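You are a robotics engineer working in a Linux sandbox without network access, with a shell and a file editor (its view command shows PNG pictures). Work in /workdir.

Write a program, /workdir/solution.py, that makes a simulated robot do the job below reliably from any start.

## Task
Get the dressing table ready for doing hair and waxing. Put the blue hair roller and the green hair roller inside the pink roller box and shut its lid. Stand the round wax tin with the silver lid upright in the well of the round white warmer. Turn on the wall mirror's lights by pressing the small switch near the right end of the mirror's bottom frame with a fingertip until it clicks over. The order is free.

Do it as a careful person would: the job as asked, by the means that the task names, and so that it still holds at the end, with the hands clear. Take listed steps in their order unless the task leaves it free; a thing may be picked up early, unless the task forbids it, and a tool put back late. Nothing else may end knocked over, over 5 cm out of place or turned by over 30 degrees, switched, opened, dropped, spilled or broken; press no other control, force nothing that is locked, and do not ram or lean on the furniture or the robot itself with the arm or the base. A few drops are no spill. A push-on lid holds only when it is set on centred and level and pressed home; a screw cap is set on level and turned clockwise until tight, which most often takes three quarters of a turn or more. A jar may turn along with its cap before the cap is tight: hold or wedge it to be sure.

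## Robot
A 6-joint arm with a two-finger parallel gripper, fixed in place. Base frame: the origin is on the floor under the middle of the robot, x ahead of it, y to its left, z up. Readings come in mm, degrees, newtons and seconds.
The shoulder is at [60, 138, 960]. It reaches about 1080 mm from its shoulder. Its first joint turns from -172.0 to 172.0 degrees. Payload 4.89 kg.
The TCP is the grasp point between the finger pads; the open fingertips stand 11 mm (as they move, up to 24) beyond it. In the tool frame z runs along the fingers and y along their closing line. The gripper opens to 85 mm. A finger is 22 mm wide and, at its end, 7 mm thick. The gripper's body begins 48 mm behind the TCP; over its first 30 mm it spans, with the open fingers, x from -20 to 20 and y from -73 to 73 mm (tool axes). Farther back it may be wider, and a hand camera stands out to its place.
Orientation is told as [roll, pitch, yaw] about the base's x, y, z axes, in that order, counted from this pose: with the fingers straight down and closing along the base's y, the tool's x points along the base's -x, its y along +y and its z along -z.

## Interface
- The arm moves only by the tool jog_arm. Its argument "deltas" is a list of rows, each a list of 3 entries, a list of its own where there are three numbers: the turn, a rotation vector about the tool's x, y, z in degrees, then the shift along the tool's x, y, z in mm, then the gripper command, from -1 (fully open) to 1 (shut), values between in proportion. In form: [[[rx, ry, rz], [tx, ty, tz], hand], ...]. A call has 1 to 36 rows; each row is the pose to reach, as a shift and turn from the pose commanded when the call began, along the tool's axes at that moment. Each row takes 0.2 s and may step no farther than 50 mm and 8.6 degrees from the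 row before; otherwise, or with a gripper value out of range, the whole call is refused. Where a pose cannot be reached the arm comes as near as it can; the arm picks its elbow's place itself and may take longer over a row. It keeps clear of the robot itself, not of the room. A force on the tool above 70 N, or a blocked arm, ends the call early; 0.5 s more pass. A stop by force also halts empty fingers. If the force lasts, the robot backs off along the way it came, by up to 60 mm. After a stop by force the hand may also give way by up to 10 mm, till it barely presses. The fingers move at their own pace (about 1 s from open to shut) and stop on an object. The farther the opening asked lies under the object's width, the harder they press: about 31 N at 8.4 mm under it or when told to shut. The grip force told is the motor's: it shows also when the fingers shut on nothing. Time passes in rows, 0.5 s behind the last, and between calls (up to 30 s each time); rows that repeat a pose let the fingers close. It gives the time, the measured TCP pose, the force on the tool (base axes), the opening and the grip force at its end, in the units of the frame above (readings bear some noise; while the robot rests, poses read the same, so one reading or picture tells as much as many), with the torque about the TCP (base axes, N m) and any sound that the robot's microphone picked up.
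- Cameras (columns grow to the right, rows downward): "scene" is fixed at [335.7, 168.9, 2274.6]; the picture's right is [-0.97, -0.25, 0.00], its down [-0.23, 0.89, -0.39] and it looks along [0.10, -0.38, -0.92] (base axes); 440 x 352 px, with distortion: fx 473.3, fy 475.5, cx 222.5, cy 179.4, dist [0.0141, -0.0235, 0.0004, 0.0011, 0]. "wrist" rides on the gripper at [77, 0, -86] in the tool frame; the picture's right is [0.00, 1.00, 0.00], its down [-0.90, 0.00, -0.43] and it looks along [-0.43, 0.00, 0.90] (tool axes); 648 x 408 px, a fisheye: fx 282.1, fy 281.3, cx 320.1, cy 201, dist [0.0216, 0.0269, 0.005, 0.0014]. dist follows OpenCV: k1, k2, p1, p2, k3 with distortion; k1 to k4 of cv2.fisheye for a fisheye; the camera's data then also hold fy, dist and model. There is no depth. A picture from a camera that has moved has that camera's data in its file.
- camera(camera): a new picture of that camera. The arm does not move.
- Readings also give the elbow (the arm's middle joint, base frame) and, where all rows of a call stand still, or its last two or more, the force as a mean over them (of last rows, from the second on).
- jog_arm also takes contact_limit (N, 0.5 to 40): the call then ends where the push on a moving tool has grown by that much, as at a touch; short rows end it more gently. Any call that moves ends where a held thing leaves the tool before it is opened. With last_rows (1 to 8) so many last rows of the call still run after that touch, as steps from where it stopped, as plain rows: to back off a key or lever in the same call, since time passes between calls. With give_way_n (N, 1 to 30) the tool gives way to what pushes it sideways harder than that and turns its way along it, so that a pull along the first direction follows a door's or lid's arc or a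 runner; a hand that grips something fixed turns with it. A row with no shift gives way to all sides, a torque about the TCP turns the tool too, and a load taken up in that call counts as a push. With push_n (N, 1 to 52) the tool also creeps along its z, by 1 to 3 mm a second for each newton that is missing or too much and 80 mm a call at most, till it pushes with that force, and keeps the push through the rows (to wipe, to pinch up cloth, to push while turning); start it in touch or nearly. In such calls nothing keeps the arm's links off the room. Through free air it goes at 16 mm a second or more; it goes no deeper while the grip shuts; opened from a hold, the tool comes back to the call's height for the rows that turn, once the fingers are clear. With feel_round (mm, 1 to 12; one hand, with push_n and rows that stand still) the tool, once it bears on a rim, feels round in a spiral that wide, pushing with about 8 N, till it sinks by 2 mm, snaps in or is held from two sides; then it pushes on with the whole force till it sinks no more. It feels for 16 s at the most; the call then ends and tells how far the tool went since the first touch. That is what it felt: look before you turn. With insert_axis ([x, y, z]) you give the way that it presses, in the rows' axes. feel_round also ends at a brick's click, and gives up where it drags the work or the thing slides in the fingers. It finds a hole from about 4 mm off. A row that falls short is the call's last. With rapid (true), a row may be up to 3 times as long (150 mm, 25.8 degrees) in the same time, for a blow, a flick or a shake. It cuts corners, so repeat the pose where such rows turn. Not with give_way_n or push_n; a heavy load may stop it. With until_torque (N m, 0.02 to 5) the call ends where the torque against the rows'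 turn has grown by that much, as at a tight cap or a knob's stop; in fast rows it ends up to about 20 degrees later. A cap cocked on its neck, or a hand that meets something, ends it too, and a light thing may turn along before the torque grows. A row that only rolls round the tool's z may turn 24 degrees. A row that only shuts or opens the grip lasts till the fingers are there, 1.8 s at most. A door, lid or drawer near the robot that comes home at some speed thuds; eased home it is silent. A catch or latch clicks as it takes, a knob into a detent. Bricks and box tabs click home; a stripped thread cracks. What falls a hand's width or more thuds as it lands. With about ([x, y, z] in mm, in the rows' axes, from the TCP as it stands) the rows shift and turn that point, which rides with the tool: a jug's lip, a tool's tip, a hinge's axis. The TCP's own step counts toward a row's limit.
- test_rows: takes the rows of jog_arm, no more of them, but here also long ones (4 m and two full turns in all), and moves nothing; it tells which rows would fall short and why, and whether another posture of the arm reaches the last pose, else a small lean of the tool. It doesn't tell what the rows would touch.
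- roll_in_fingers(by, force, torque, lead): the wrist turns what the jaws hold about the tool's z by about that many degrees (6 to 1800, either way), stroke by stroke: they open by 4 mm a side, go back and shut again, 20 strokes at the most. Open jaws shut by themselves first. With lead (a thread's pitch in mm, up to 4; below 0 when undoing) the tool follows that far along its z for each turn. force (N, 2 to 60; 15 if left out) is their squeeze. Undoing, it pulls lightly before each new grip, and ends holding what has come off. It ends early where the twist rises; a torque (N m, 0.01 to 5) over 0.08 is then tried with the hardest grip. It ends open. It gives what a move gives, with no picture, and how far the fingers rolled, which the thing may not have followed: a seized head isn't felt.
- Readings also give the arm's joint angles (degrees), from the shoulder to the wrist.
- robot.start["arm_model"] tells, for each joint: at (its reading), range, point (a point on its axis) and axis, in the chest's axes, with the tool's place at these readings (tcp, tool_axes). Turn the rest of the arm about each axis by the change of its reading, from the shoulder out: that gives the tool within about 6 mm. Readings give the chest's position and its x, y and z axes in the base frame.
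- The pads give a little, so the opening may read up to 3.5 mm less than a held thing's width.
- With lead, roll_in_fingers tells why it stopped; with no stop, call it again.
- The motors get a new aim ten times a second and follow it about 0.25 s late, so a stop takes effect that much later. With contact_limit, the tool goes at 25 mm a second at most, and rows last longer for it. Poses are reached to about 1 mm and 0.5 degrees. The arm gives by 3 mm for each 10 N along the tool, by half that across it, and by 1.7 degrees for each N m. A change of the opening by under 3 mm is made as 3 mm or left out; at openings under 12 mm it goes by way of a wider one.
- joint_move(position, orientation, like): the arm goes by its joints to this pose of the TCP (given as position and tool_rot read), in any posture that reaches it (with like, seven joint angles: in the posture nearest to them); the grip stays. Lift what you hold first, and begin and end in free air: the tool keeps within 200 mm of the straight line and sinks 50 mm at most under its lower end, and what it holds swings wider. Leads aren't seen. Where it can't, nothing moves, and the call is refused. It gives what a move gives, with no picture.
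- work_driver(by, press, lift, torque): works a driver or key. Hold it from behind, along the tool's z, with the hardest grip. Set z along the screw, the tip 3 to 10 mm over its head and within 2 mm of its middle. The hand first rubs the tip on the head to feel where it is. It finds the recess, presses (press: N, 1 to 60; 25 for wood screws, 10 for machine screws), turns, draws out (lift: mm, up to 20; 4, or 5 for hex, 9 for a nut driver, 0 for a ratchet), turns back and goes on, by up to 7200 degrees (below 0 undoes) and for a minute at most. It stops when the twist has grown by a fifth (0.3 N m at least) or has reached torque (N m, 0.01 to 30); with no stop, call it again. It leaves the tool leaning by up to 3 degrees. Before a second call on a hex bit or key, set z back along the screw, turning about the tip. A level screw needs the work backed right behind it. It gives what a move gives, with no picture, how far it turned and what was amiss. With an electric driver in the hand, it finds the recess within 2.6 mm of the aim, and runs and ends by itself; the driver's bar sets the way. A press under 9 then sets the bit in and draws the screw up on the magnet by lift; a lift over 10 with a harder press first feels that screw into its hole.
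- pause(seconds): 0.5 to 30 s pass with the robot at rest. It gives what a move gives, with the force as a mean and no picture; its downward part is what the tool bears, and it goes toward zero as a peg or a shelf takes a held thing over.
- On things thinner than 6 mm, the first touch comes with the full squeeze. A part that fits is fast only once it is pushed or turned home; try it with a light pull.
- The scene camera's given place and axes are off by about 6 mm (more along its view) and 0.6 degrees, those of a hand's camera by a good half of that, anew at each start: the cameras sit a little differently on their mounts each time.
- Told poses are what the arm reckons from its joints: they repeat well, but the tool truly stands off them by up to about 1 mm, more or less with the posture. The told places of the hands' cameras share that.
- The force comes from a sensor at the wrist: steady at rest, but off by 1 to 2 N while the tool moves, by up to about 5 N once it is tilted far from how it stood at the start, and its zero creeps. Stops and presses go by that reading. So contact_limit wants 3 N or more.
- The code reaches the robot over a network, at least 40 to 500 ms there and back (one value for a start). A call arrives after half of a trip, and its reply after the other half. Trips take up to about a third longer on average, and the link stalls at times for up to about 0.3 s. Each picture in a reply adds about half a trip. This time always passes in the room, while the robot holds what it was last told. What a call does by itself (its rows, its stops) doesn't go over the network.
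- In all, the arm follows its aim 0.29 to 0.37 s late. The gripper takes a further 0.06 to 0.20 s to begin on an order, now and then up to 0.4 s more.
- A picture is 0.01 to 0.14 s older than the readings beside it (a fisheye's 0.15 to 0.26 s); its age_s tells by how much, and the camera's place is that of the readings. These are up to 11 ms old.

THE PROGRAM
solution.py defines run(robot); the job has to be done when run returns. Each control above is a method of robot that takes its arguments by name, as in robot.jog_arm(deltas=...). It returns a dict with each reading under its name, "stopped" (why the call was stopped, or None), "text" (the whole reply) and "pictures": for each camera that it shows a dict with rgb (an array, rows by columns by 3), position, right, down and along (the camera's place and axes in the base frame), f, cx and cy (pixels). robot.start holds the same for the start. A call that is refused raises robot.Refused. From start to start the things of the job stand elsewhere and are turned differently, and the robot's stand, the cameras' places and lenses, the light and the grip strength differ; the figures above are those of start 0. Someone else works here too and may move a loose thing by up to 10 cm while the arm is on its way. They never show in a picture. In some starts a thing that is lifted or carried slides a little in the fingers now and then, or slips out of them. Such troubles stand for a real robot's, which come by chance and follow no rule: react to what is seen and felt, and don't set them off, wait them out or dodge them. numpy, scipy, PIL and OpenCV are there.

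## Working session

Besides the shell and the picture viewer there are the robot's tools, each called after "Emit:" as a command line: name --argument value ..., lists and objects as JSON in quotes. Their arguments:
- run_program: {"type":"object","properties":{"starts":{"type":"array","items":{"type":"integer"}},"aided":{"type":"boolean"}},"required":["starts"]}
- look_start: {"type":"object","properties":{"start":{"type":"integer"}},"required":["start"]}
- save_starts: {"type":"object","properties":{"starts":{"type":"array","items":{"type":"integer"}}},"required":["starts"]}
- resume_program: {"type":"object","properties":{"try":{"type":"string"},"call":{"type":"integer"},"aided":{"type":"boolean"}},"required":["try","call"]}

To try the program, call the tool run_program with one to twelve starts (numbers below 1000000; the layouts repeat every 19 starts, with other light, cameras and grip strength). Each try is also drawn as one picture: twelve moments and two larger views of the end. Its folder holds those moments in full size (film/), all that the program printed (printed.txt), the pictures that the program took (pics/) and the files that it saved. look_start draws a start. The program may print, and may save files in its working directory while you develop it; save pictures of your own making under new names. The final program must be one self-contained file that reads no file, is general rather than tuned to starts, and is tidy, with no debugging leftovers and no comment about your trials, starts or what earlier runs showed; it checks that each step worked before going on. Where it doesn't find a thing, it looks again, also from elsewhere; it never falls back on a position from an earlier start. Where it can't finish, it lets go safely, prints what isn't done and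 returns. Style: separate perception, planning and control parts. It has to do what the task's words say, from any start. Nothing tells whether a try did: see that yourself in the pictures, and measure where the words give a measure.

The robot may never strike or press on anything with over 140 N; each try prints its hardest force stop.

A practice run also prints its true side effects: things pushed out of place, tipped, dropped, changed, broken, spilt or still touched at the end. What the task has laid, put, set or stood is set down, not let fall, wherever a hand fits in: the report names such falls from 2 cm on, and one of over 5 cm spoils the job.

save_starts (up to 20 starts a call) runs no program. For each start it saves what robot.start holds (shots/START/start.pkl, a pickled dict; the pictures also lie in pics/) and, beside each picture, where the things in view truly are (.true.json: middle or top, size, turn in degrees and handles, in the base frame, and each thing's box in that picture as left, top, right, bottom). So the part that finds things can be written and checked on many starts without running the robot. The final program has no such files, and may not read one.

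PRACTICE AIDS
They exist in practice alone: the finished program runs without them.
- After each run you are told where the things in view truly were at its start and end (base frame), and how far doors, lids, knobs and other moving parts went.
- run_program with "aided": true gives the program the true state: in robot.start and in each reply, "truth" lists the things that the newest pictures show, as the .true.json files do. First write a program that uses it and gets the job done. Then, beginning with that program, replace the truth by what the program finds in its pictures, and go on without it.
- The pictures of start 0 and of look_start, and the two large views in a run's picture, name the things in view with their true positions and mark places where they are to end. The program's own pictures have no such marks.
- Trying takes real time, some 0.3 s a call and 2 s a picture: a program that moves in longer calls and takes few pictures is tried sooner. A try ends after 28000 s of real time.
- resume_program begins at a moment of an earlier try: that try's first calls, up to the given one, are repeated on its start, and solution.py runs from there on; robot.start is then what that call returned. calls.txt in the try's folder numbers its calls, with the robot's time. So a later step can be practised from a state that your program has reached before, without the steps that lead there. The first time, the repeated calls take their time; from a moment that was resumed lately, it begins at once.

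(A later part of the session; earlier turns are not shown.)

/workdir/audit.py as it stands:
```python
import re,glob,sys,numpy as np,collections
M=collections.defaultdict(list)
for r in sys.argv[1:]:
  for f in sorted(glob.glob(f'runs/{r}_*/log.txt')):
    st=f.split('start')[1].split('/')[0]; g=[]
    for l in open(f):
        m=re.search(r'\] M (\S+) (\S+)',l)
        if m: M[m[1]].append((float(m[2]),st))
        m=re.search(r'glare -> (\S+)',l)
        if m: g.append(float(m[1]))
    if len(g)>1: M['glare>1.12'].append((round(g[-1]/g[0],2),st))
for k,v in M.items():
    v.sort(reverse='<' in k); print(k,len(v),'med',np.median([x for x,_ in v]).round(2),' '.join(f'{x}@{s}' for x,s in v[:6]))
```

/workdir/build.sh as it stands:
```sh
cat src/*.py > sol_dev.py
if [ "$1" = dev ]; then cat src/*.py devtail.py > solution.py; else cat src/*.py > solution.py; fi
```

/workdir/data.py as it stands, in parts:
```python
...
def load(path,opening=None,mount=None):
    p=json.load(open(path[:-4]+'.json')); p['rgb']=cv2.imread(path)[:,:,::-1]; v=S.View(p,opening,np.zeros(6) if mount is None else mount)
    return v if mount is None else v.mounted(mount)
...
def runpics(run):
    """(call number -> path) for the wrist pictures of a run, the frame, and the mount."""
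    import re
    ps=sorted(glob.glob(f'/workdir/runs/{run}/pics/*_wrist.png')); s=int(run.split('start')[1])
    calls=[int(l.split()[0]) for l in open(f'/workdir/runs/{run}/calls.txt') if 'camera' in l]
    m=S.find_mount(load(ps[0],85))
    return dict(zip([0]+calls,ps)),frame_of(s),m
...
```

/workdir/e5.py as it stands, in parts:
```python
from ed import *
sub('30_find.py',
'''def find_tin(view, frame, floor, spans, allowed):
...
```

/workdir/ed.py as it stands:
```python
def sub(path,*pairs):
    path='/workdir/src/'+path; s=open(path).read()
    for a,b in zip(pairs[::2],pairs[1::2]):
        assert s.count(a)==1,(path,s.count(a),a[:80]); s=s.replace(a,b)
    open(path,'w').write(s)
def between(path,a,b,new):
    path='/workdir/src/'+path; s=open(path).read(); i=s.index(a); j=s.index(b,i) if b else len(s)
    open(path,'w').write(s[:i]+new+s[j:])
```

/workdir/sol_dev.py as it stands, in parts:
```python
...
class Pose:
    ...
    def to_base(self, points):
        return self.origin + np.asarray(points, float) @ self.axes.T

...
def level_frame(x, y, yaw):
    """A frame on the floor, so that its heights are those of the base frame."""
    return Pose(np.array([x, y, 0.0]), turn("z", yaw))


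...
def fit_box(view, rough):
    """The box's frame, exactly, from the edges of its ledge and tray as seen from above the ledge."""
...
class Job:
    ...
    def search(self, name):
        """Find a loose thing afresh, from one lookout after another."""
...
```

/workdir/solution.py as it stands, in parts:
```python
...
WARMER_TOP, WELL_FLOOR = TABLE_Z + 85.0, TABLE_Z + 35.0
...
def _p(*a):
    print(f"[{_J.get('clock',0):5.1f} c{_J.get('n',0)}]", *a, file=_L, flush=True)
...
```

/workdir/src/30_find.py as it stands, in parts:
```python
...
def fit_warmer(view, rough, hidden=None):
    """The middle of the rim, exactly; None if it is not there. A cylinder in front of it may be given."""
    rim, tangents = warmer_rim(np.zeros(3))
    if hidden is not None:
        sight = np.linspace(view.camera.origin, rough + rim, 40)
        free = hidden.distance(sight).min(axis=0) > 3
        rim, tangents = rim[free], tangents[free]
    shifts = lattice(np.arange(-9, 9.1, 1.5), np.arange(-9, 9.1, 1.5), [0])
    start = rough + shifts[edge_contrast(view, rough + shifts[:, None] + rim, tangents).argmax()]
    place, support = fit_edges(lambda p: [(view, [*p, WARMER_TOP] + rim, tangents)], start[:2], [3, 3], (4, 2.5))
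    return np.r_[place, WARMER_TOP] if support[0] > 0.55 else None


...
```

Emit:
run_program --starts '[60,61,62,63,64,65,66,67,68,69,70,71]'

```text
start 60: the program ran to its end; ended at 143 s after 74 calls; force stops 0; side effects: none; picture: runs/021_start60/film.png
truly, at the start (base frame, mm): hair roller middle [447.0, 528.0, 811.0], turned 177.0 degrees; roller box top [587.0, 540.0, 827.0], turned -90.0 degrees; hair roller middle [483.0, 383.0, 811.0], turned -58.0 degrees; roller box lid middle [695.0, 540.0, 903.0], turned to 100.0 degrees (shut 0.0, open 100.0); honey wax tin middle [380.0, 410.0, 816.0], turned -90.0 degrees; wax warmer well top [600.0, 330.0, 815.0], turned -90.0 degrees; mirror light switch middle [762.0, -87.0, 1110.0], turned to -0.0 degrees (shut 0.0, open 40.0)
truly, at the end (base frame, mm): hair roller middle [561.0, 572.0, 860.0], turned -166.0 degrees; roller box top [587.0, 540.0, 827.0], turned -90.0 degrees; hair roller middle [567.0, 499.0, 860.0], turned -52.0 degrees; roller box lid middle [585.0, 540.0, 882.0], turned to -0.0 degrees (shut 0.0, open 100.0); honey wax tin middle [601.0, 330.0, 851.0], turned -134.0 degrees; mirror light switch middle [762.0, -93.0, 1110.0], turned to 39.9 degrees (shut 0.0, open 40.0); honey wax tin lid middle [601.0, 330.0, 883.0], turned -134.0 degrees; roller box switch middle [482.0, 483.0, 805.0], turned to 0.0 degrees (shut 0.0, open 40.0); wax warmer dial middle [518.0, 330.0, 820.0], turned to 0.0 degrees (shut 0.0, open 180.0); hair roller middle [610.0, 540.0, 860.0], turned -90.0 degrees; hair roller middle [610.0, 600.0, 860.0], turned -90.0 degrees; hot roller box middle [570.0, 540.0, 812.0], turned -90.0 degrees; press-on nail stand middle [360.0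, 280.0, 789.0], turned -10.0 degrees; wax warmer middle [600.0, 330.0, 822.0], turned -90.0 degrees; curling clamp middle [466.0, 155.0, 822.0], turned to -0.0 degrees (shut 0.0, open 18.0); hot roller box cord middle [707.0, 557.0, 835.0]
truly, parts that move: roller box lid turns from 0 (shut) to 100 (open) degrees: 100 at the start, -0 to 100 on the way, -0 at the end; mirror light switch turns from 0 (shut) to 40 (open) degrees: -0 at the start, -0 to 39.9 on the way, 39.9 at the end; roller box switch turns from 0 (shut) to 40 (open) degrees: 0 at the start, 0 to 0 on the way, 0 at the end; wax warmer dial turns from 0 (shut) to 180 (open) degrees: 0 at the start, 0 to 0 on the way, 0 at the end; curling clamp turns from 0 (shut) to 18 (open) degrees: -0 at the start, -0 to -0 on the way, -0 at the end; wide dresser drawer slides from 0 (shut) to 336 (open) mm: 0 at the start, 0 to 0 on the way, 0 at the end; curling iron key slides from 0 (shut) to 3 (open) mm: -0 at the start, -0 to -0 on the way, -0 at the end; nail lamp key slides from 0 (shut) to 3 (open) mm: -0 at the start, -0 to -0 on the way, -0 at the end
All done.

start 61: the program ran to its end; ended at 162 s after 87 calls; force stops 0; side effects: none; picture: runs/021_start61/film.png
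truly, at the start (base frame, mm): hair roller middle [745.0, -35.0, 811.0], turned -140.0 degrees; roller box top [797.0, -174.0, 827.0], turned -135.0 degrees; hair roller middle [515.0, -49.0, 811.0], turned 70.0 degrees; roller box lid middle [874.0, -251.0, 903.0], turned to 100.0 degrees (shut 0.0, open 100.0); honey wax tin middle [559.0, -120.0, 816.0], turned -135.0 degrees; wax warmer well top [658.0, -332.0, 815.0], turned -135.0 degrees; mirror light switch middle [477.0, -741.0, 1110.0], turned to -0.0 degrees (shut 0.0, open 40.0)
truly, at the end (base frame, mm): hair roller middle [801.0, -135.0, 860.0], turned -139.0 degrees; roller box top [797.0, -174.0, 827.0], turned -135.0 degrees; hair roller middle [755.0, -191.0, 860.0], turned 70.0 degrees; roller box lid middle [795.0, -173.0, 882.0], turned to -0.0 degrees (shut 0.0, open 100.0); honey wax tin middle [659.0, -333.0, 851.0], turned 173.0 degrees; mirror light switch middle [473.0, -746.0, 1110.0], turned to 39.9 degrees (shut 0.0, open 40.0); honey wax tin lid middle [659.0, -333.0, 883.0], turned 173.0 degrees; roller box switch middle [682.0, -140.0, 805.0], turned to 0.0 degrees (shut 0.0, open 40.0); wax warmer dial middle [600.0, -274.0, 820.0], turned to 0.0 degrees (shut 0.0, open 180.0); hair roller middle [813.0, -191.0, 860.0], turned -135.0 degrees; hot roller box middle [785.0, -162.0, 812.0], turned -135.0 degrees; wax warmer middle [658.0, -332.0, 822.0], turned -135.0 degrees; press-on nail stand middle [453.0, -198.0, 789.0], turned -55.0 degrees; curling clamp middle [439.0, -362.0, 822.0], turned to -0.0 degrees (shut 0.0, open 18.0); hot roller box cord middle [894.0, -247.0, 835.0]; curling iron middle [444.0, -366.0, 797.0], turned -135.0 degrees
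truly, parts that move: roller box lid turns from 0 (shut) to 100 (open) degrees: 100 at the start, -0 to 100 on the way, -0 at the end; mirror light switch turns from 0 (shut) to 40 (open) degrees: -0 at the start, -0 to 39.9 on the way, 39.9 at the end; roller box switch turns from 0 (shut) to 40 (open) degrees: 0 at the start, 0 to 0 on the way, 0 at the end; wax warmer dial turns from 0 (shut) to 180 (open) degrees: 0 at the start, 0 to 0 on the way, 0 at the end; curling clamp turns from 0 (shut) to 18 (open) degrees: -0 at the start, -0 to -0 on the way, -0 at the end; wide dresser drawer slides from 0 (shut) to 336 (open) mm: 0 at the start, 0 to 0 on the way, 0 at the end; curling iron key slides from 0 (shut) to 3 (open) mm: -0 at the start, -0 to -0 on the way, -0 at the end; nail lamp key slides from 0 (shut) to 3 (open) mm: -0 at the start, -0 to -0 on the way, -0 at the end
wax tin: stopped in row 9: the held thing left the tool; the commanded pose is now the measured one
All done.

start 62: the program ran to its end; ended at 167 s after 73 calls; force stops 0; side effects: none; picture: runs/021_start62/film.png
truly, at the start (base frame, mm): hair roller middle [367.0, 522.0, 811.0], turned -167.0 degrees; roller box top [587.0, 440.0, 827.0], turned -90.0 degrees; hair roller middle [329.0, 387.0, 811.0], turned -179.0 degrees; roller box lid middle [695.0, 440.0, 903.0], turned to 100.0 degrees (shut 0.0, open 100.0); honey wax tin middle [380.0, 310.0, 816.0], turned -90.0 degrees; wax warmer well top [600.0, 230.0, 815.0], turned -90.0 degrees; curling clamp middle [466.0, 55.0, 822.0], turned to -0.0 degrees (shut 0.0, open 18.0); honey wax tin lid middle [380.0, 310.0, 848.0], turned -90.0 degrees; wax warmer dial middle [518.0, 230.0, 820.0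], turned to 0.0 degrees (shut 0.0, open 180.0)
truly, at the end (base frame, mm): hair roller middle [562.0, 469.0, 860.0], turned 133.0 degrees; roller box top [587.0, 440.0, 827.0], turned -90.0 degrees; hair roller middle [567.0, 398.0, 860.0], turned -160.0 degrees; roller box lid middle [585.0, 440.0, 882.0], turned to -0.0 degrees (shut 0.0, open 100.0); honey wax tin middle [601.0, 230.0, 851.0], turned -135.0 degrees; honey wax tin lid middle [601.0, 230.0, 883.0], turned -135.0 degrees; roller box switch middle [482.0, 383.0, 805.0], turned to 0.0 degrees (shut 0.0, open 40.0); wax warmer dial middle [518.0, 230.0, 820.0], turned to 0.0 degrees (shut 0.0, open 180.0); hair roller middle [610.0, 440.0, 860.0], turned -90.0 degrees; press-on nail stand middle [360.0, 180.0, 789.0], turned -10.0 degrees; hot roller box middle [570.0, 440.0, 812.0], turned -90.0 degrees; wax warmer middle [600.0, 230.0, 822.0], turned -90.0 degrees; curling clamp middle [466.0, 55.0, 822.0], turned to -0.0 degrees (shut 0.0, open 18.0); hot roller box cord middle [707.0, 457.0, 835.0]; curling iron middle [472.0, 55.0, 797.0], turned -90.0 degrees; hot roller box plug middle [779.0, 440.0, 897.0], turned -90.0 degrees
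truly, parts that move: roller box lid turns from 0 (shut) to 100 (open) degrees: 100 at the start, -0 to 100 on the way, -0 at the end; curling clamp turns from 0 (shut) to 18 (open) degrees: -0 at the start, -0 to -0 on the way, -0 at the end; wax warmer dial turns from 0 (shut) to 180 (open) degrees: 0 at the start, 0 to 0 on the way, 0 at the end; roller box switch turns from 0 (shut) to 40 (open) degrees: 0 at the start, 0 to 0 on the way, 0 at the end; wide dresser drawer slides from 0 (shut) to 336 (open) mm: 0 at the start, 0 to 0 on the way, 0 at the end; lower right linen door turns from 0 (shut) to 100 (open) degrees: 0 at the start, 0 to 0 on the way, 0 at the end; curling iron key slides from 0 (shut) to 3 (open) mm: -0 at the start, -0 to -0 on the way, -0 at the end; mirror light switch turns from 0 (shut) to 40 (open) degrees: -0 at the start, -0 to 39.9 on the way, 39.9 at the end
All done.

start 63: the program ran to its end; ended at 166 s after 74 calls; force stops 0; side effects: none; picture: runs/021_start63/film.png
truly, at the start (base frame, mm): hair roller middle [711.0, -13.0, 811.0], turned 92.0 degrees; roller box top [797.0, -174.0, 827.0], turned -135.0 degrees; hair roller middle [529.0, -34.0, 811.0], turned -76.0 degrees; roller box lid middle [874.0, -251.0, 903.0], turned to 100.0 degrees (shut 0.0, open 100.0); honey wax tin middle [559.0, -120.0, 816.0], turned -135.0 degrees; wax warmer well top [658.0, -332.0, 815.0], turned -135.0 degrees; mirror light switch middle [477.0, -741.0, 1110.0], turned to -0.0 degrees (shut 0.0, open 40.0)
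truly, at the end (base frame, mm): hair roller middle [801.0, -134.0, 860.0], turned 91.0 degrees; roller box top [797.0, -174.0, 827.0], turned -135.0 degrees; hair roller middle [746.0, -190.0, 860.0], turned -76.0 degrees; roller box lid middle [795.0, -173.0, 882.0], turned to -0.0 degrees (shut 0.0, open 100.0); honey wax tin middle [660.0, -333.0, 851.0], turned -90.0 degrees; mirror light switch middle [473.0, -746.0, 1110.0], turned to 39.9 degrees (shut 0.0, open 40.0); honey wax tin lid middle [660.0, -333.0, 883.0], turned -90.0 degrees; roller box switch middle [682.0, -140.0, 805.0], turned to 0.0 degrees (shut 0.0, open 40.0); wax warmer dial middle [600.0, -275.0, 820.0], turned to 0.0 degrees (shut 0.0, open 180.0); hair roller middle [813.0, -191.0, 860.0], turned -135.0 degrees; press-on nail stand middle [453.0, -198.0, 789.0], turned -55.0 degrees; hot roller box middle [785.0, -162.0, 812.0], turned -135.0 degrees; hair roller middle [856.0, -148.0, 860.0], turned -135.0 degrees; wax warmer middle [658.0, -333.0, 822.0], turned -135.0 degrees; curling clamp middle [439.0, -362.0, 822.0], turned to -0.0 degrees (shut 0.0, open 18.0); hot roller box cord middle [894.0, -247.0, 835.0]
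truly, parts that move: roller box lid turns from 0 (shut) to 100 (open) degrees: 100 at the start, -0 to 100 on the way, -0 at the end; mirror light switch turns from 0 (shut) to 40 (open) degrees: -0 at the start, -0 to 39.9 on the way, 39.9 at the end; wax warmer dial turns from 0 (shut) to 180 (open) degrees: 0 at the start, 0 to 0 on the way, 0 at the end; curling clamp turns from 0 (shut) to 18 (open) degrees: -0 at the start, -0 to -0 on the way, -0 at the end; roller box switch turns from 0 (shut) to 40 (open) degrees: 0 at the start, 0 to 0 on the way, 0 at the end; wide dresser drawer slides from 0 (shut) to 336 (open) mm: 0 at the start, 0 to 0 on the way, 0 at the end; curling iron key slides from 0 (shut) to 3 (open) mm: -0 at the start, -0 to -0 on the way, -0 at the end; nail lamp key slides from 0 (shut) to 3 (open) mm: -0 at the start, -0 to -0 on the way, -0 at the end
All done.

start 64: the program ran to its end; ended at 141 s after 75 calls; force stops 0; side effects: none; picture: runs/021_start64/film.png
truly, at the start (base frame, mm): hair roller middle [721.0, 91.0, 811.0], turned 55.0 degrees; roller box top [832.0, -68.0, 827.0], turned -135.0 degrees; hair roller middle [738.0, 34.0, 811.0], turned -18.0 degrees; roller box lid middle [909.0, -145.0, 903.0], turned to 100.0 degrees (shut 0.0, open 100.0); honey wax tin middle [594.0, -14.0, 816.0], turned -135.0 degrees; wax warmer well top [693.0, -226.0, 815.0], turned -135.0 degrees; mirror light switch middle [512.0, -635.0, 1110.0], turned to -0.0 degrees (shut 0.0, open 40.0)
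truly, at the end (base frame, mm): hair roller middle [835.0, -31.0, 860.0], turned 51.0 degrees; hair roller middle [791.0, -85.0, 860.0], turned -10.0 degrees; roller box lid middle [831.0, -67.0, 882.0], turned to -0.0 degrees (shut 0.0, open 100.0); honey wax tin middle [694.0, -228.0, 851.0], turned -180.0 degrees; mirror light switch middle [508.0, -640.0, 1110.0], turned to 39.9 degrees (shut 0.0, open 40.0); honey wax tin lid middle [694.0, -228.0, 883.0], turned -180.0 degrees; roller box switch middle [717.0, -34.0, 805.0], turned to 0.0 degrees (shut 0.0, open 40.0); wax warmer dial middle [635.0, -168.0, 820.0], turned to 0.0 degrees (shut 0.0, open 180.0); hair roller middle [849.0, -85.0, 860.0], turned -135.0 degrees; press-on nail stand middle [488.0, -92.0, 789.0], turned -55.0 degrees; hot roller box middle [820.0, -57.0, 812.0], turned -135.0 degrees; hair roller middle [891.0, -42.0, 860.0], turned -135.0 degrees; wax warmer middle [693.0, -226.0, 822.0], turned -135.0 degrees; curling clamp middle [475.0, -256.0, 822.0], turned to -0.0 degrees (shut 0.0, open 18.0); hot roller box cord middle [929.0, -141.0, 835.0]; curling iron middle [479.0, -260.0, 797.0], turned -135.0 degrees
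truly, parts that move: roller box lid turns from 0 (shut) to 100 (open) degrees: 100 at the start, -0 to 100 on the way, -0 at the end; mirror light switch turns from 0 (shut) to 40 (open) degrees: -0 at the start, -0 to 39.9 on the way, 39.9 at the end; wax warmer dial turns from 0 (shut) to 180 (open) degrees: 0 at the start, 0 to 0 on the way, 0 at the end; curling clamp turns from 0 (shut) to 18 (open) degrees: -0 at the start, -0 to -0 on the way, -0 at the end; roller box switch turns from 0 (shut) to 40 (open) degrees: 0 at the start, 0 to 0 on the way, 0 at the end; wide dresser drawer slides from 0 (shut) to 336 (open) mm: 0 at the start, 0 to 0 on the way, 0 at the end; curling iron key slides from 0 (shut) to 3 (open) mm: -0 at the start, -0 to -0 on the way, -0 at the end; nail lamp key slides from 0 (shut) to 3 (open) mm: -0 at the start, -0 to -0 on the way, -0 at the end
All done.

start 65: the program ran to its end; ended at 161 s after 73 calls; force stops 0; side effects: none; picture: runs/021_start65/film.png
truly, at the start (base frame, mm): hair roller middle [650.0, 134.0, 811.0], turned 89.0 degrees; roller box top [797.0, -103.0, 827.0], turned -135.0 degrees; hair roller middle [705.0, -13.0, 811.0], turned 46.0 degrees; roller box lid middle [873.0, -180.0, 903.0], turned to 100.0 degrees (shut 0.0, open 100.0); honey wax tin middle [559.0, -49.0, 816.0], turned -135.0 degrees; wax warmer well top [658.0, -262.0, 815.0], turned -135.0 degrees; mirror light switch middle [477.0, -671.0, 1110.0], turned to -0.0 degrees (shut 0.0, open 40.0)
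truly, at the end (base frame, mm): hair roller middle [801.0, -66.0, 860.0], turned 89.0 degrees; roller box top [797.0, -103.0, 827.0], turned -135.0 degrees; hair roller middle [737.0, -128.0, 860.0], turned 22.0 degrees; roller box lid middle [795.0, -102.0, 882.0], turned to -0.0 degrees (shut 0.0, open 100.0); honey wax tin middle [659.0, -261.0, 851.0], turned -95.0 degrees; mirror light switch middle [473.0, -675.0, 1110.0], turned to 39.9 degrees (shut 0.0, open 40.0); honey wax tin lid middle [659.0, -261.0, 883.0], turned -95.0 degrees; roller box switch middle [682.0, -69.0, 805.0], turned to 0.0 degrees (shut 0.0, open 40.0); wax warmer dial middle [599.0, -203.0, 820.0], turned to 0.0 degrees (shut 0.0, open 180.0); hair roller middle [813.0, -120.0, 860.0], turned -135.0 degrees; press-on nail stand middle [453.0, -127.0, 789.0], turned -55.0 degrees; hot roller box middle [785.0, -92.0, 812.0], turned -135.0 degrees; hair roller middle [856.0, -78.0, 860.0], turned -135.0 degrees; wax warmer middle [658.0, -262.0, 822.0], turned -135.0 degrees; curling clamp middle [439.0, -291.0, 822.0], turned to -0.0 degrees (shut 0.0, open 18.0); hot roller box cord middle [894.0, -177.0, 835.0]
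truly, parts that move: roller box lid turns from 0 (shut) to 100 (open) degrees: 100 at the start, -0 to 100 on the way, -0 at the end; mirror light switch turns from 0 (shut) to 40 (open) degrees: -0 at the start, -0 to 39.9 on the way, 39.9 at the end; wax warmer dial turns from 0 (shut) to 180 (open) degrees: 0 at the start, 0 to 0 on the way, 0 at the end; curling clamp turns from 0 (shut) to 18 (open) degrees: -0 at the start, -0 to -0 on the way, -0 at the end; roller box switch turns from 0 (shut) to 40 (open) degrees: 0 at the start, 0 to 0 on the way, 0 at the end; wide dresser drawer slides from 0 (shut) to 336 (open) mm: 0 at the start, 0 to 0 on the way, 0 at the end; lower right linen door turns from 0 (shut) to 100 (open) degrees: 0 at the start, 0 to 0 on the way, 0 at the end; curling iron key slides from 0 (shut) to 3 (open) mm: -0 at the start, -0 to -0 on the way, -0 at the end
All done.

start 66: the program ran to its end; ended at 138 s after 74 calls; force stops 0; side effects: none; picture: runs/021_start66/film.png
truly, at the start (base frame, mm): hair roller middle [439.0, 508.0, 811.0], turned -79.0 degrees; roller box top [587.0, 440.0, 827.0], turned -90.0 degrees; hair roller middle [435.0, 387.0, 811.0], turned -176.0 degrees; roller box lid middle [695.0, 440.0, 903.0], turned to 100.0 degrees (shut 0.0, open 100.0); honey wax tin middle [380.0, 310.0, 816.0], turned -90.0 degrees; wax warmer well top [600.0, 230.0, 815.0], turned -90.0 degrees; mirror light switch middle [762.0, -187.0, 1110.0], turned to -0.0 degrees (shut 0.0, open 40.0)
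truly, at the end (base frame, mm): hair roller middle [562.0, 467.0, 860.0], turned -120.0 degrees; roller box top [587.0, 440.0, 827.0], turned -90.0 degrees; hair roller middle [562.0, 390.0, 860.0], turned 173.0 degrees; roller box lid middle [585.0, 440.0, 882.0], turned to -0.0 degrees (shut 0.0, open 100.0); honey wax tin middle [601.0, 231.0, 851.0], turned -45.0 degrees; mirror light switch middle [762.0, -193.0, 1110.0], turned to 39.9 degrees (shut 0.0, open 40.0); honey wax tin lid middle [601.0, 231.0, 883.0], turned -45.0 degrees; roller box switch middle [482.0, 383.0, 805.0], turned to 0.0 degrees (shut 0.0, open 40.0); wax warmer dial middle [518.0, 230.0, 820.0], turned to 0.0 degrees (shut 0.0, open 180.0); hair roller middle [610.0, 440.0, 860.0], turned -90.0 degrees; press-on nail stand middle [360.0, 180.0, 789.0], turned -10.0 degrees; hair roller middle [610.0, 500.0, 860.0], turned -90.0 degrees; hot roller box middle [570.0, 440.0, 812.0], turned -90.0 degrees; wax warmer middle [600.0, 230.0, 822.0], turned -90.0 degrees; curling clamp middle [466.0, 55.0, 822.0], turned to -0.0 degrees (shut 0.0, open 18.0); hot roller box cord middle [707.0, 457.0, 835.0]
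truly, parts that move: roller box lid turns from 0 (shut) to 100 (open) degrees: 100 at the start, -0 to 100 on the way, -0 at the end; mirror light switch turns from 0 (shut) to 40 (open) degrees: -0 at the start, -0 to 39.9 on the way, 39.9 at the end; wax warmer dial turns from 0 (shut) to 180 (open) degrees: 0 at the start, 0 to 0 on the way, 0 at the end; curling clamp turns from 0 (shut) to 18 (open) degrees: -0 at the start, -0 to -0 on the way, -0 at the end; roller box switch turns from 0 (shut) to 40 (open) degrees: 0 at the start, 0 to 0 on the way, 0 at the end; wide dresser drawer slides from 0 (shut) to 336 (open) mm: 0 at the start, 0 to 0 on the way, 0 at the end; curling iron key slides from 0 (shut) to 3 (open) mm: -0 at the start, -0 to -0 on the way, -0 at the end; nail lamp key slides from 0 (shut) to 3 (open) mm: -0 at the start, -0 to -0 on the way, -0 at the end
All done.

start 67: the program ran to its end; ended at 156 s after 73 calls; force stops 0; side effects: none; picture: runs/021_start67/film.png
truly, at the start (base frame, mm): hair roller middle [640.0, 84.0, 811.0], turned -40.0 degrees; roller box top [761.0, -139.0, 827.0], turned -135.0 degrees; hair roller middle [559.0, 31.0, 811.0], turned -167.0 degrees; roller box lid middle [838.0, -216.0, 903.0], turned to 100.0 degrees (shut 0.0, open 100.0); honey wax tin middle [523.0, -85.0, 816.0], turned -135.0 degrees; wax warmer well top [622.0, -297.0, 815.0], turned -135.0 degrees; mirror light switch middle [442.0, -706.0, 1110.0], turned to -0.0 degrees (shut 0.0, open 40.0)
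truly, at the end (base frame, mm): hair roller middle [764.0, -102.0, 860.0], turned -79.0 degrees; hair roller middle [719.0, -156.0, 860.0], turned -165.0 degrees; roller box lid middle [760.0, -137.0, 882.0], turned to -0.0 degrees (shut 0.0, open 100.0); honey wax tin middle [623.0, -299.0, 851.0], turned -180.0 degrees; honey wax tin lid middle [623.0, -299.0, 883.0], turned -180.0 degrees; roller box switch middle [647.0, -105.0, 805.0], turned to 0.0 degrees (shut 0.0, open 40.0); wax warmer dial middle [564.0, -239.0, 820.0], turned to 0.0 degrees (shut 0.0, open 180.0); hair roller middle [778.0, -155.0, 860.0], turned -135.0 degrees; hair roller middle [820.0, -113.0, 860.0], turned -135.0 degrees; hot roller box middle [750.0, -127.0, 812.0], turned -135.0 degrees; press-on nail stand middle [417.0, -163.0, 789.0], turned -55.0 degrees; wax warmer middle [622.0, -297.0, 822.0], turned -135.0 degrees; curling clamp middle [404.0, -326.0, 822.0], turned to -0.0 degrees (shut 0.0, open 18.0); hot roller box cord middle [859.0, -212.0, 835.0]; curling iron middle [408.0, -330.0, 797.0], turned -135.0 degrees; hot roller box plug middle [898.0, -275.0, 897.0], turned -135.0 degrees
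truly, parts that move: roller box lid turns from 0 (shut) to 100 (open) degrees: 100 at the start, -0 to 100 on the way, -0 at the end; mirror light switch turns from 0 (shut) to 40 (open) degrees: -0 at the start, -0 to 39.9 on the way, 39.9 at the end; wax warmer dial turns from 0 (shut) to 180 (open) degrees: 0 at the start, 0 to 0 on the way, 0 at the end; curling clamp turns from 0 (shut) to 18 (open) degrees: -0 at the start, -0 to -0 on the way, -0 at the end; roller box switch turns from 0 (shut) to 40 (open) degrees: 0 at the start, 0 to 0 on the way, 0 at the end; wide dresser drawer slides from 0 (shut) to 336 (open) mm: 0 at the start, 0 to 0 on the way, 0 at the end; lower right linen door turns from 0 (shut) to 100 (open) degrees: 0 at the start, 0 to 0 on the way, 0 at the end; curling iron key slides from 0 (shut) to 3 (open) mm: -0 at the start, -0 to -0 on the way, -0 at the end
All done.

start 68: the program ran to its end; ended at 148 s after 73 calls; force stops 0; side effects: none; picture: runs/021_start68/film.png
truly, at the start (base frame, mm): hair roller middle [590.0, -38.0, 811.0], turned 74.0 degrees; roller box top [761.0, -139.0, 827.0], turned -135.0 degrees; hair roller middle [604.0, 31.0, 811.0], turned -150.0 degrees; roller box lid middle [838.0, -216.0, 903.0], turned to 100.0 degrees (shut 0.0, open 100.0); honey wax tin middle [523.0, -85.0, 816.0], turned -135.0 degrees; wax warmer well top [622.0, -297.0, 815.0], turned -135.0 degrees; mirror light switch middle [442.0, -706.0, 1110.0], turned to -0.0 degrees (shut 0.0, open 40.0)
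truly, at the end (base frame, mm): hair roller middle [764.0, -103.0, 860.0], turned 4.0 degrees; roller box top [761.0, -139.0, 827.0], turned -135.0 degrees; hair roller middle [708.0, -157.0, 860.0], turned -150.0 degrees; roller box lid middle [760.0, -138.0, 882.0], turned to -0.0 degrees (shut 0.0, open 100.0); honey wax tin middle [623.0, -297.0, 851.0], turned -177.0 degrees; mirror light switch middle [437.0, -710.0, 1110.0], turned to 39.9 degrees (shut 0.0, open 40.0); honey wax tin lid middle [623.0, -297.0, 883.0], turned -177.0 degrees; roller box switch middle [647.0, -105.0, 805.0], turned to 0.0 degrees (shut 0.0, open 40.0); wax warmer dial middle [564.0, -239.0, 820.0], turned to 0.0 degrees (shut 0.0, open 180.0); hair roller middle [778.0, -156.0, 860.0], turned -135.0 degrees; press-on nail stand middle [417.0, -163.0, 789.0], turned -55.0 degrees; hot roller box middle [750.0, -127.0, 812.0], turned -135.0 degrees; wax warmer middle [622.0, -297.0, 822.0], turned -135.0 degrees; curling clamp middle [404.0, -326.0, 822.0], turned to -0.0 degrees (shut 0.0, open 18.0); hot roller box cord middle [859.0, -212.0, 835.0]; curling iron middle [408.0, -330.0, 797.0], turned -135.0 degrees
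truly, parts that move: roller box lid turns from 0 (shut) to 100 (open) degrees: 100 at the start, -0 to 100 on the way, -0 at the end; mirror light switch turns from 0 (shut) to 40 (open) degrees: -0 at the start, -0 to 39.9 on the way, 39.9 at the end; wax warmer dial turns from 0 (shut) to 180 (open) degrees: 0 at the start, 0 to 0 on the way, 0 at the end; curling clamp turns from 0 (shut) to 18 (open) degrees: -0 at the start, -0 to -0 on the way, -0 at the end; roller box switch turns from 0 (shut) to 40 (open) degrees: 0 at the start, 0 to 0 on the way, 0 at the end; wide dresser drawer slides from 0 (shut) to 336 (open) mm: 0 at the start, 0 to 0 on the way, 0 at the end; curling iron key slides from 0 (shut) to 3 (open) mm: -0 at the start, -0 to -0 on the way, -0 at the end; nail lamp key slides from 0 (shut) to 3 (open) mm: -0 at the start, -0 to -0 on the way, -0 at the end
All done.

start 69: the program ran to its end; ended at 174 s after 87 calls; force stops 0; side effects: none; picture: runs/021_start69/film.png
truly, at the start (base frame, mm): hair roller middle [650.0, 12.0, 811.0], turned 29.0 degrees; roller box top [797.0, -103.0, 827.0], turned -135.0 degrees; hair roller middle [521.0, 14.0, 811.0], turned -147.0 degrees; roller box lid middle [873.0, -180.0, 903.0], turned to 100.0 degrees (shut 0.0, open 100.0); honey wax tin middle [559.0, -49.0, 816.0], turned -135.0 degrees; wax warmer well top [658.0, -262.0, 815.0], turned -135.0 degrees; mirror light switch middle [477.0, -671.0, 1110.0], turned to -0.0 degrees (shut 0.0, open 40.0)
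truly, at the end (base frame, mm): hair roller middle [801.0, -64.0, 860.0], turned 39.0 degrees; roller box top [797.0, -103.0, 827.0], turned -135.0 degrees; hair roller middle [746.0, -119.0, 860.0], turned -135.0 degrees; roller box lid middle [795.0, -102.0, 882.0], turned to -0.0 degrees (shut 0.0, open 100.0); honey wax tin middle [657.0, -262.0, 851.0], turned -161.0 degrees; mirror light switch middle [473.0, -675.0, 1110.0], turned to 39.9 degrees (shut 0.0, open 40.0); honey wax tin lid middle [657.0, -262.0, 883.0], turned -161.0 degrees; roller box switch middle [682.0, -69.0, 805.0], turned to 0.0 degrees (shut 0.0, open 40.0); wax warmer dial middle [599.0, -203.0, 820.0], turned to 0.0 degrees (shut 0.0, open 180.0); hair roller middle [813.0, -120.0, 860.0], turned -135.0 degrees; press-on nail stand middle [453.0, -127.0, 789.0], turned -55.0 degrees; hair roller middle [856.0, -78.0, 860.0], turned -135.0 degrees; hot roller box middle [785.0, -92.0, 812.0], turned -135.0 degrees; wax warmer middle [658.0, -261.0, 822.0], turned -135.0 degrees; curling clamp middle [439.0, -291.0, 822.0], turned to -0.0 degrees (shut 0.0, open 18.0); hot roller box cord middle [894.0, -177.0, 835.0]
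truly, parts that move: roller box lid turns from 0 (shut) to 100 (open) degrees: 100 at the start, -0 to 100 on the way, -0 at the end; mirror light switch turns from 0 (shut) to 40 (open) degrees: -0 at the start, -0 to 39.9 on the way, 39.9 at the end; wax warmer dial turns from 0 (shut) to 180 (open) degrees: 0 at the start, 0 to 0 on the way, 0 at the end; curling clamp turns from 0 (shut) to 18 (open) degrees: -0 at the start, -0 to -0 on the way, -0 at the end; roller box switch turns from 0 (shut) to 40 (open) degrees: 0 at the start, 0 to 0 on the way, 0 at the end; wide dresser drawer slides from 0 (shut) to 336 (open) mm: 0 at the start, 0 to 0 on the way, 0 at the end; curling iron key slides from 0 (shut) to 3 (open) mm: -0 at the start, -0 to -0 on the way, -0 at the end; nail lamp key slides from 0 (shut) to 3 (open) mm: -0 at the start, -0 to -0 on the way, -0 at the end
wax tin: stopped in row 7: the held thing left the tool; the commanded pose is now the measured one
All done.

start 70: the program ran to its end; ended at 153 s after 73 calls; force stops 0; side effects: none; picture: runs/021_start70/film.png
truly, at the start (base frame, mm): hair roller middle [307.0, 559.0, 811.0], turned 19.0 degrees; roller box top [587.0, 490.0, 827.0], turned -90.0 degrees; hair roller middle [455.0, 510.0, 811.0], turned -26.0 degrees; roller box lid middle [695.0, 490.0, 903.0], turned to 100.0 degrees (shut 0.0, open 100.0); honey wax tin middle [380.0, 360.0, 816.0], turned -90.0 degrees; wax warmer well top [600.0, 280.0, 815.0], turned -90.0 degrees; mirror light switch middle [762.0, -137.0, 1110.0], turned to -0.0 degrees (shut 0.0, open 40.0); curling clamp middle [466.0, 105.0, 822.0], turned to -0.0 degrees (shut 0.0, open 18.0); curling iron plug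 middle [779.0, 130.0, 942.0], turned -90.0 degrees
truly, at the end (base frame, mm): hair roller middle [563.0, 519.0, 860.0], turned -25.0 degrees; roller box top [587.0, 490.0, 827.0], turned -90.0 degrees; hair roller middle [562.0, 444.0, 860.0], turned -30.0 degrees; roller box lid middle [585.0, 490.0, 882.0], turned to -0.0 degrees (shut 0.0, open 100.0); honey wax tin middle [600.0, 280.0, 851.0], turned -46.0 degrees; mirror light switch middle [762.0, -143.0, 1110.0], turned to 39.9 degrees (shut 0.0, open 40.0); honey wax tin lid middle [600.0, 280.0, 883.0], turned -46.0 degrees; roller box switch middle [482.0, 433.0, 805.0], turned to 0.0 degrees (shut 0.0, open 40.0); wax warmer dial middle [518.0, 280.0, 820.0], turned to 0.0 degrees (shut 0.0, open 180.0); hair roller middle [610.0, 490.0, 860.0], turned -90.0 degrees; hot roller box middle [570.0, 490.0, 812.0], turned -90.0 degrees; wax warmer middle [600.0, 280.0, 822.0], turned -90.0 degrees; press-on nail stand middle [360.0, 230.0, 789.0], turned -10.0 degrees; curling clamp middle [466.0, 105.0, 822.0], turned to -0.0 degrees (shut 0.0, open 18.0); hot roller box cord middle [707.0, 507.0, 835.0]; curling iron middle [472.0, 105.0, 797.0], turned -90.0 degrees
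truly, parts that move: roller box lid turns from 0 (shut) to 100 (open) degrees: 100 at the start, -0 to 100 on the way, -0 at the end; mirror light switch turns from 0 (shut) to 40 (open) degrees: -0 at the start, -0 to 39.9 on the way, 39.9 at the end; curling clamp turns from 0 (shut) to 18 (open) degrees: -0 at the start, -0 to -0 on the way, -0 at the end; roller box switch turns from 0 (shut) to 40 (open) degrees: 0 at the start, 0 to 0 on the way, 0 at the end; wax warmer dial turns from 0 (shut) to 180 (open) degrees: 0 at the start, 0 to 0 on the way, 0 at the end; wide dresser drawer slides from 0 (shut) to 336 (open) mm: 0 at the start, 0 to 0 on the way, 0 at the end; lower right linen door turns from 0 (shut) to 100 (open) degrees: 0 at the start, 0 to 0 on the way, 0 at the end; curling iron key slides from 0 (shut) to 3 (open) mm: -0 at the start, -0 to -0 on the way, -0 at the end
All done.

start 71: the program ran to its end; ended at 164 s after 87 calls; force stops 0; side effects: none; picture: runs/021_start71/film.png
truly, at the start (base frame, mm): hair roller middle [432.0, 620.0, 811.0], turned 39.0 degrees; roller box top [587.0, 540.0, 827.0], turned -90.0 degrees; hair roller middle [412.0, 515.0, 811.0], turned 89.0 degrees; roller box lid middle [695.0, 540.0, 903.0], turned to 100.0 degrees (shut 0.0, open 100.0); honey wax tin middle [380.0, 410.0, 816.0], turned -90.0 degrees; wax warmer well top [600.0, 330.0, 815.0], turned -90.0 degrees; mirror light switch middle [762.0, -87.0, 1110.0], turned to -0.0 degrees (shut 0.0, open 40.0)
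truly, at the end (base frame, mm): hair roller middle [564.0, 570.0, 860.0], turned -4.0 degrees; roller box top [587.0, 540.0, 827.0], turned -90.0 degrees; hair roller middle [564.0, 493.0, 860.0], turned 62.0 degrees; roller box lid middle [585.0, 540.0, 882.0], turned to -0.0 degrees (shut 0.0, open 100.0); honey wax tin middle [600.0, 331.0, 851.0], turned -61.0 degrees; mirror light switch middle [762.0, -93.0, 1110.0], turned to 39.9 degrees (shut 0.0, open 40.0); honey wax tin lid middle [600.0, 331.0, 883.0], turned -61.0 degrees; roller box switch middle [482.0, 483.0, 805.0], turned to 0.0 degrees (shut 0.0, open 40.0); wax warmer dial middle [517.0, 330.0, 820.0], turned to 0.0 degrees (shut 0.0, open 180.0); hair roller middle [610.0, 540.0, 860.0], turned -90.0 degrees; hair roller middle [610.0, 600.0, 860.0], turned -90.0 degrees; hot roller box middle [570.0, 540.0, 812.0], turned -90.0 degrees; wax warmer middle [600.0, 330.0, 822.0], turned -90.0 degrees; press-on nail stand middle [360.0, 280.0, 789.0], turned -10.0 degrees; curling clamp middle [466.0, 155.0, 822.0], turned to -0.0 degrees (shut 0.0, open 18.0); hot roller box cord middle [707.0, 557.0, 835.0]
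truly, parts that move: roller box lid turns from 0 (shut) to 100 (open) degrees: 100 at the start, -0 to 100 on the way, -0 at the end; mirror light switch turns from 0 (shut) to 40 (open) degrees: -0 at the start, -0 to 39.9 on the way, 39.9 at the end; roller box switch turns from 0 (shut) to 40 (open) degrees: 0 at the start, 0 to 0 on the way, 0 at the end; wax warmer dial turns from 0 (shut) to 180 (open) degrees: 0 at the start, 0 to 0 on the way, 0 at the end; curling clamp turns from 0 (shut) to 18 (open) degrees: -0 at the start, -0 to -0 on the way, -0 at the end; wide dresser drawer slides from 0 (shut) to 336 (open) mm: 0 at the start, 0 to 0 on the way, 0 at the end; curling iron key slides from 0 (shut) to 3 (open) mm: -0 at the start, -0 to -0 on the way, -0 at the end; nail lamp key slides from 0 (shut) to 3 (open) mm: -0 at the start, -0 to -0 on the way, -0 at the end
wax tin: stopped in row 6: the held thing left the tool; the commanded pose is now the measured one
All done.
```

```bash
cd /workdir; python3 audit.py 021
```

```text
mount>0.7 36 med 0.91 0.852@68 0.875@61 0.875@62 0.875@64 0.875@71 0.886@60
spot>0.8 84 med 1.5 1.022@66 1.043@63 1.044@70 1.066@67 1.074@62 1.074@70
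box>0.5 48 med 0.79 0.544@64 0.588@70 0.6@60 0.608@71 0.628@60 0.649@63
warmer>0.45 27 med 0.64 0.568@71 0.577@60 0.579@71 0.599@71 0.605@63 0.606@65
ring>0.7 27 med 1.02 0.961@60 0.988@64 0.988@65 0.991@61 0.995@61 0.997@63
well<0.9 27 med 0.42 0.503@71 0.489@60 0.487@64 0.483@65 0.478@64 0.476@71
rim>0.55 39 med 0.73 0.635@64 0.648@71 0.654@67 0.667@66 0.672@71 0.673@65
tin>0.48 66 med 0.75 0.49@61 0.542@60 0.558@62 0.573@63 0.6@61 0.607@67
load<2 39 med 0.42 1.27@68 1.21@60 1.07@62 1.0@71 1.0@69 0.93@67
loadnorm<4 39 med 0.54 1.336@68 1.334@62 1.237@60 1.087@63 1.06@67 1.034@69
heldroller>0.5 24 med 0.85 0.77@67 0.784@65 0.795@69 0.816@64 0.818@60 0.818@66
lid>0 12 med 0.82 0.753@63 0.776@64 0.791@71 0.8@66 0.814@61 0.822@69
heldtin>0.4 12 med 0.77 0.684@60 0.688@63 0.694@66 0.732@68 0.753@65 0.76@61
mirror>0.04 12 med 0.26 0.183@71 0.186@70 0.22@60 0.223@64 0.247@67 0.251@65
switch>0.03 24 med 0.36 0.304@69 0.306@61 0.306@68 0.313@60 0.314@67 0.323@63
switchratio>1.8 24 med 15.24 8.594@69 9.299@60 10.843@68 11.11@63 11.448@61 12.724@71
unlit 12 med 0.92 0.839@62 0.873@70 0.874@71 0.891@68 0.911@69 0.914@64
glare>1.12 12 med 1.52 1.4@61 1.47@65 1.48@62 1.49@66 1.5@67 1.52@63
```

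```bash
cd /workdir; for s in 60 61 62 63 64 65 66 67 68 69 70 71; do echo $s $(grep -o "M box>0.5 .*" runs/021_start$s/log.txt | cut -d' ' -f3) "|" $(grep -o "M rim>0.55 .*" runs/021_start$s/log.txt | cut -d' ' -f3) "|" $(grep -o "M tin>0.48 .*" runs/021_start$s/log.txt | cut -d' ' -f3); done; export OMP_NUM_THREADS=1; cat > t35.py <<'E'
from data import *
import re
orig=S.fit_edges; last=[]
def fe(*a,**k):
    r=orig(*a,**k); last.append(r); return r
S.fit_edges=fe
rng=np.random.default_rng(0); R=[]
for s in (60,64,70,71):
    run=f'021_start{s}'; P,F,m=runpics(run)
    ks=[int(re.search(r' c(\d+)\]',l)[1]) for l in open(f'runs/{run}/log.txt') if 'M box' in l]
    for k in ks:
        v=load(P[k],85,m)
        for i in range(12):
            d=rng.uniform(0,35); a=rng.uniform(0,6.28)
            S.fit_box(v,S.level_frame(*F.to_base([d*np.cos(a),d*np.sin(a),0])[:2],F.yaw+rng.normal(0,4)))
            n,sup=last[-1]; R.append((np.hypot(*(n[:2]-F.origin[:2])),sup[0]))
R=np.array(R)
for lo,hi in ((0,3),(3,6),(6,12),(12,100)):
    x=R[(R[:,0]>=lo)&(R[:,0]<hi),1]; print(lo,hi,len(x),np.percentile(x,[0,10,50,90,100]).round(2) if len(x) else '')
E
python3 t35.py
```

```text
60 0.6 0.628 0.766 0.83 | 0.75 0.716 0.764 | 0.794 0.777 0.542 0.813 0.916 0.755
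61 0.788 0.798 0.819 0.798 | 0.892 0.836 0.836 0.759 | 0.708 0.798 0.684 0.49 0.6 0.786
62 0.833 0.787 0.723 0.787 | 0.788 0.729 0.836 | 0.734 0.558 0.889 0.843 0.793
63 0.759 0.745 0.691 0.649 | 0.794 0.705 0.717 | 0.727 0.573 0.916 0.674 0.685
64 0.544 0.787 0.809 0.777 | 0.681 0.692 0.635 | 0.834 0.788 0.888 0.843 0.714
65 0.9 0.702 0.787 0.766 | 0.714 0.685 0.673 | 0.789 0.696 0.834 0.791 0.759
66 0.797 0.755 0.777 0.755 | 0.679 0.692 0.667 | 0.736 0.705 0.789 0.722 0.685
67 0.679 0.787 0.787 0.809 | 0.756 0.654 0.736 | 0.81 0.834 0.607 0.754
68 0.87 0.83 0.809 0.798 | 0.712 0.701 0.755 | 0.733 0.641 0.716 0.692 0.714
69 0.812 0.809 0.809 0.755 | 0.762 0.704 0.732 0.774 | 0.826 0.615 0.65 0.814 0.776 0.848 0.697 0.763
70 0.588 0.787 0.766 0.745 | 0.739 0.716 0.755 | 0.797 0.729 0.821 0.901 0.721
71 0.608 0.809 0.819 0.809 | 0.75 0.672 0.738 0.648 | 0.725 0.763 0.735 0.857 0.729 0.831 0.647
0 3 40 [0.6  0.68 0.79 0.87 0.94]
3 6 20 [0.43 0.58 0.72 0.83 0.85]
6 12 42 [0.38 0.56 0.7  0.84 0.9 ]
12 100 90 [0.22 0.38 0.56 0.7  0.76]
```

```bash
cd /workdir; python3 - <<'E'
from ed import *
sub('30_find.py', "return np.r_[place, WARMER_TOP] if support[0] > 0.55 else None", "return np.r_[place, WARMER_TOP] if support[0] > 0.5 else None")
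E
sh build.sh; python3 -c "import solution"; cp solution.py final_candidate2.py; md5sum solution.py; grep -n "#" solution.py | grep -v "=====" | cut -c1-150; grep -c "truth\|log.txt\|_p(" solution.py
```

```text
4945b2f2c57eb39322971b413d026880  solution.py
17:# Geometry: the sizes of the things and of the hand
24:TIN_LID = 14.0  # the height of its knurled band
25:ROLLER_LOOKS, TIN_LOOKS = (1.4, 11.1, 0.0), (0.6, TIN_RADIUS - 0.6, TIN_LID)  # see Cylinder.edges
29:# The box frame stands under the middle of the tray: u (first axis) towards the hinge, v to the left.
31:TRAY_DEPTH, TRAY_WIDTH, TRAY_WALL = 57.0, 90.0, 3.0  # inner half sizes
36:MIRROR_BAND = 58.0  # the width of the mirror's frame
41:CAMERA_PLACE, CAMERA_TILT = np.array([76.8, 0.0, -85.8]), 25.47  # the hand camera in the tool frame
248:# Perception: pictures
251:# Balanced colours: hue, hue half width, range of saturation, range of value.
258:COLOUR_FRINGE = 1.1  # pixels by which blur shrinks a patch of colour
530:# Perception: the things
533:LEVEL_SLIDES = lattice(np.arange(-9, 9.1, 1.5), [0], np.arange(-9, 9.1, 1.5))  # see snapped
566:    # The box opens towards the robot; its image in the mirror opens the other way.
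1022:# Planning
1026:PAD_DEPTH = 14.0  # how far from the fingertips' end a thing is gripped
1027:RELEASE_PLAY = 12.0  # how much the fingers open to let go
1028:MOST_YAW, MOST_PITCH = 125.0, 48.0  # how far the hand turns from facing the wall, and leans, to handle things
1029:AMPLE, TIGHT = 15.0, 1.5  # gaps beside the hand: the one aimed for and the least allowed
1078:    width: float  # of the thing between the pads
1079:    opening: float  # on the way down to it
1243:        # Keeping left of the middle, by the rollers already there, leaves the wider room for the next one.
1265:LID_PITCH = -25.0  # leans the hand away from the wall and the mirror
1302:# Control
1306:FAST, CARRYING, SLOW, CREEPING = 220.0, 140.0, 25.0, 8.0  # speeds
1390:# The job
1399:        self.held, self.fallen = None, set()  # the name and the grasp of the thing in the fingers; things that slipped
1402:    # ---- getting about and looking ----
1451:    # ---- handling loose things ----
1556:    # ---- the steps ----
1620:            if abs(arm.hand.pitch) < 20:  # from a hand that leans more, the tin hides the rim
1698:            except (Setback, ValueError) as setback:  # a fit to a useless picture ends in a ValueError
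1714:    # A step that fails comes up again after the others, which may have made room for it.
0
```

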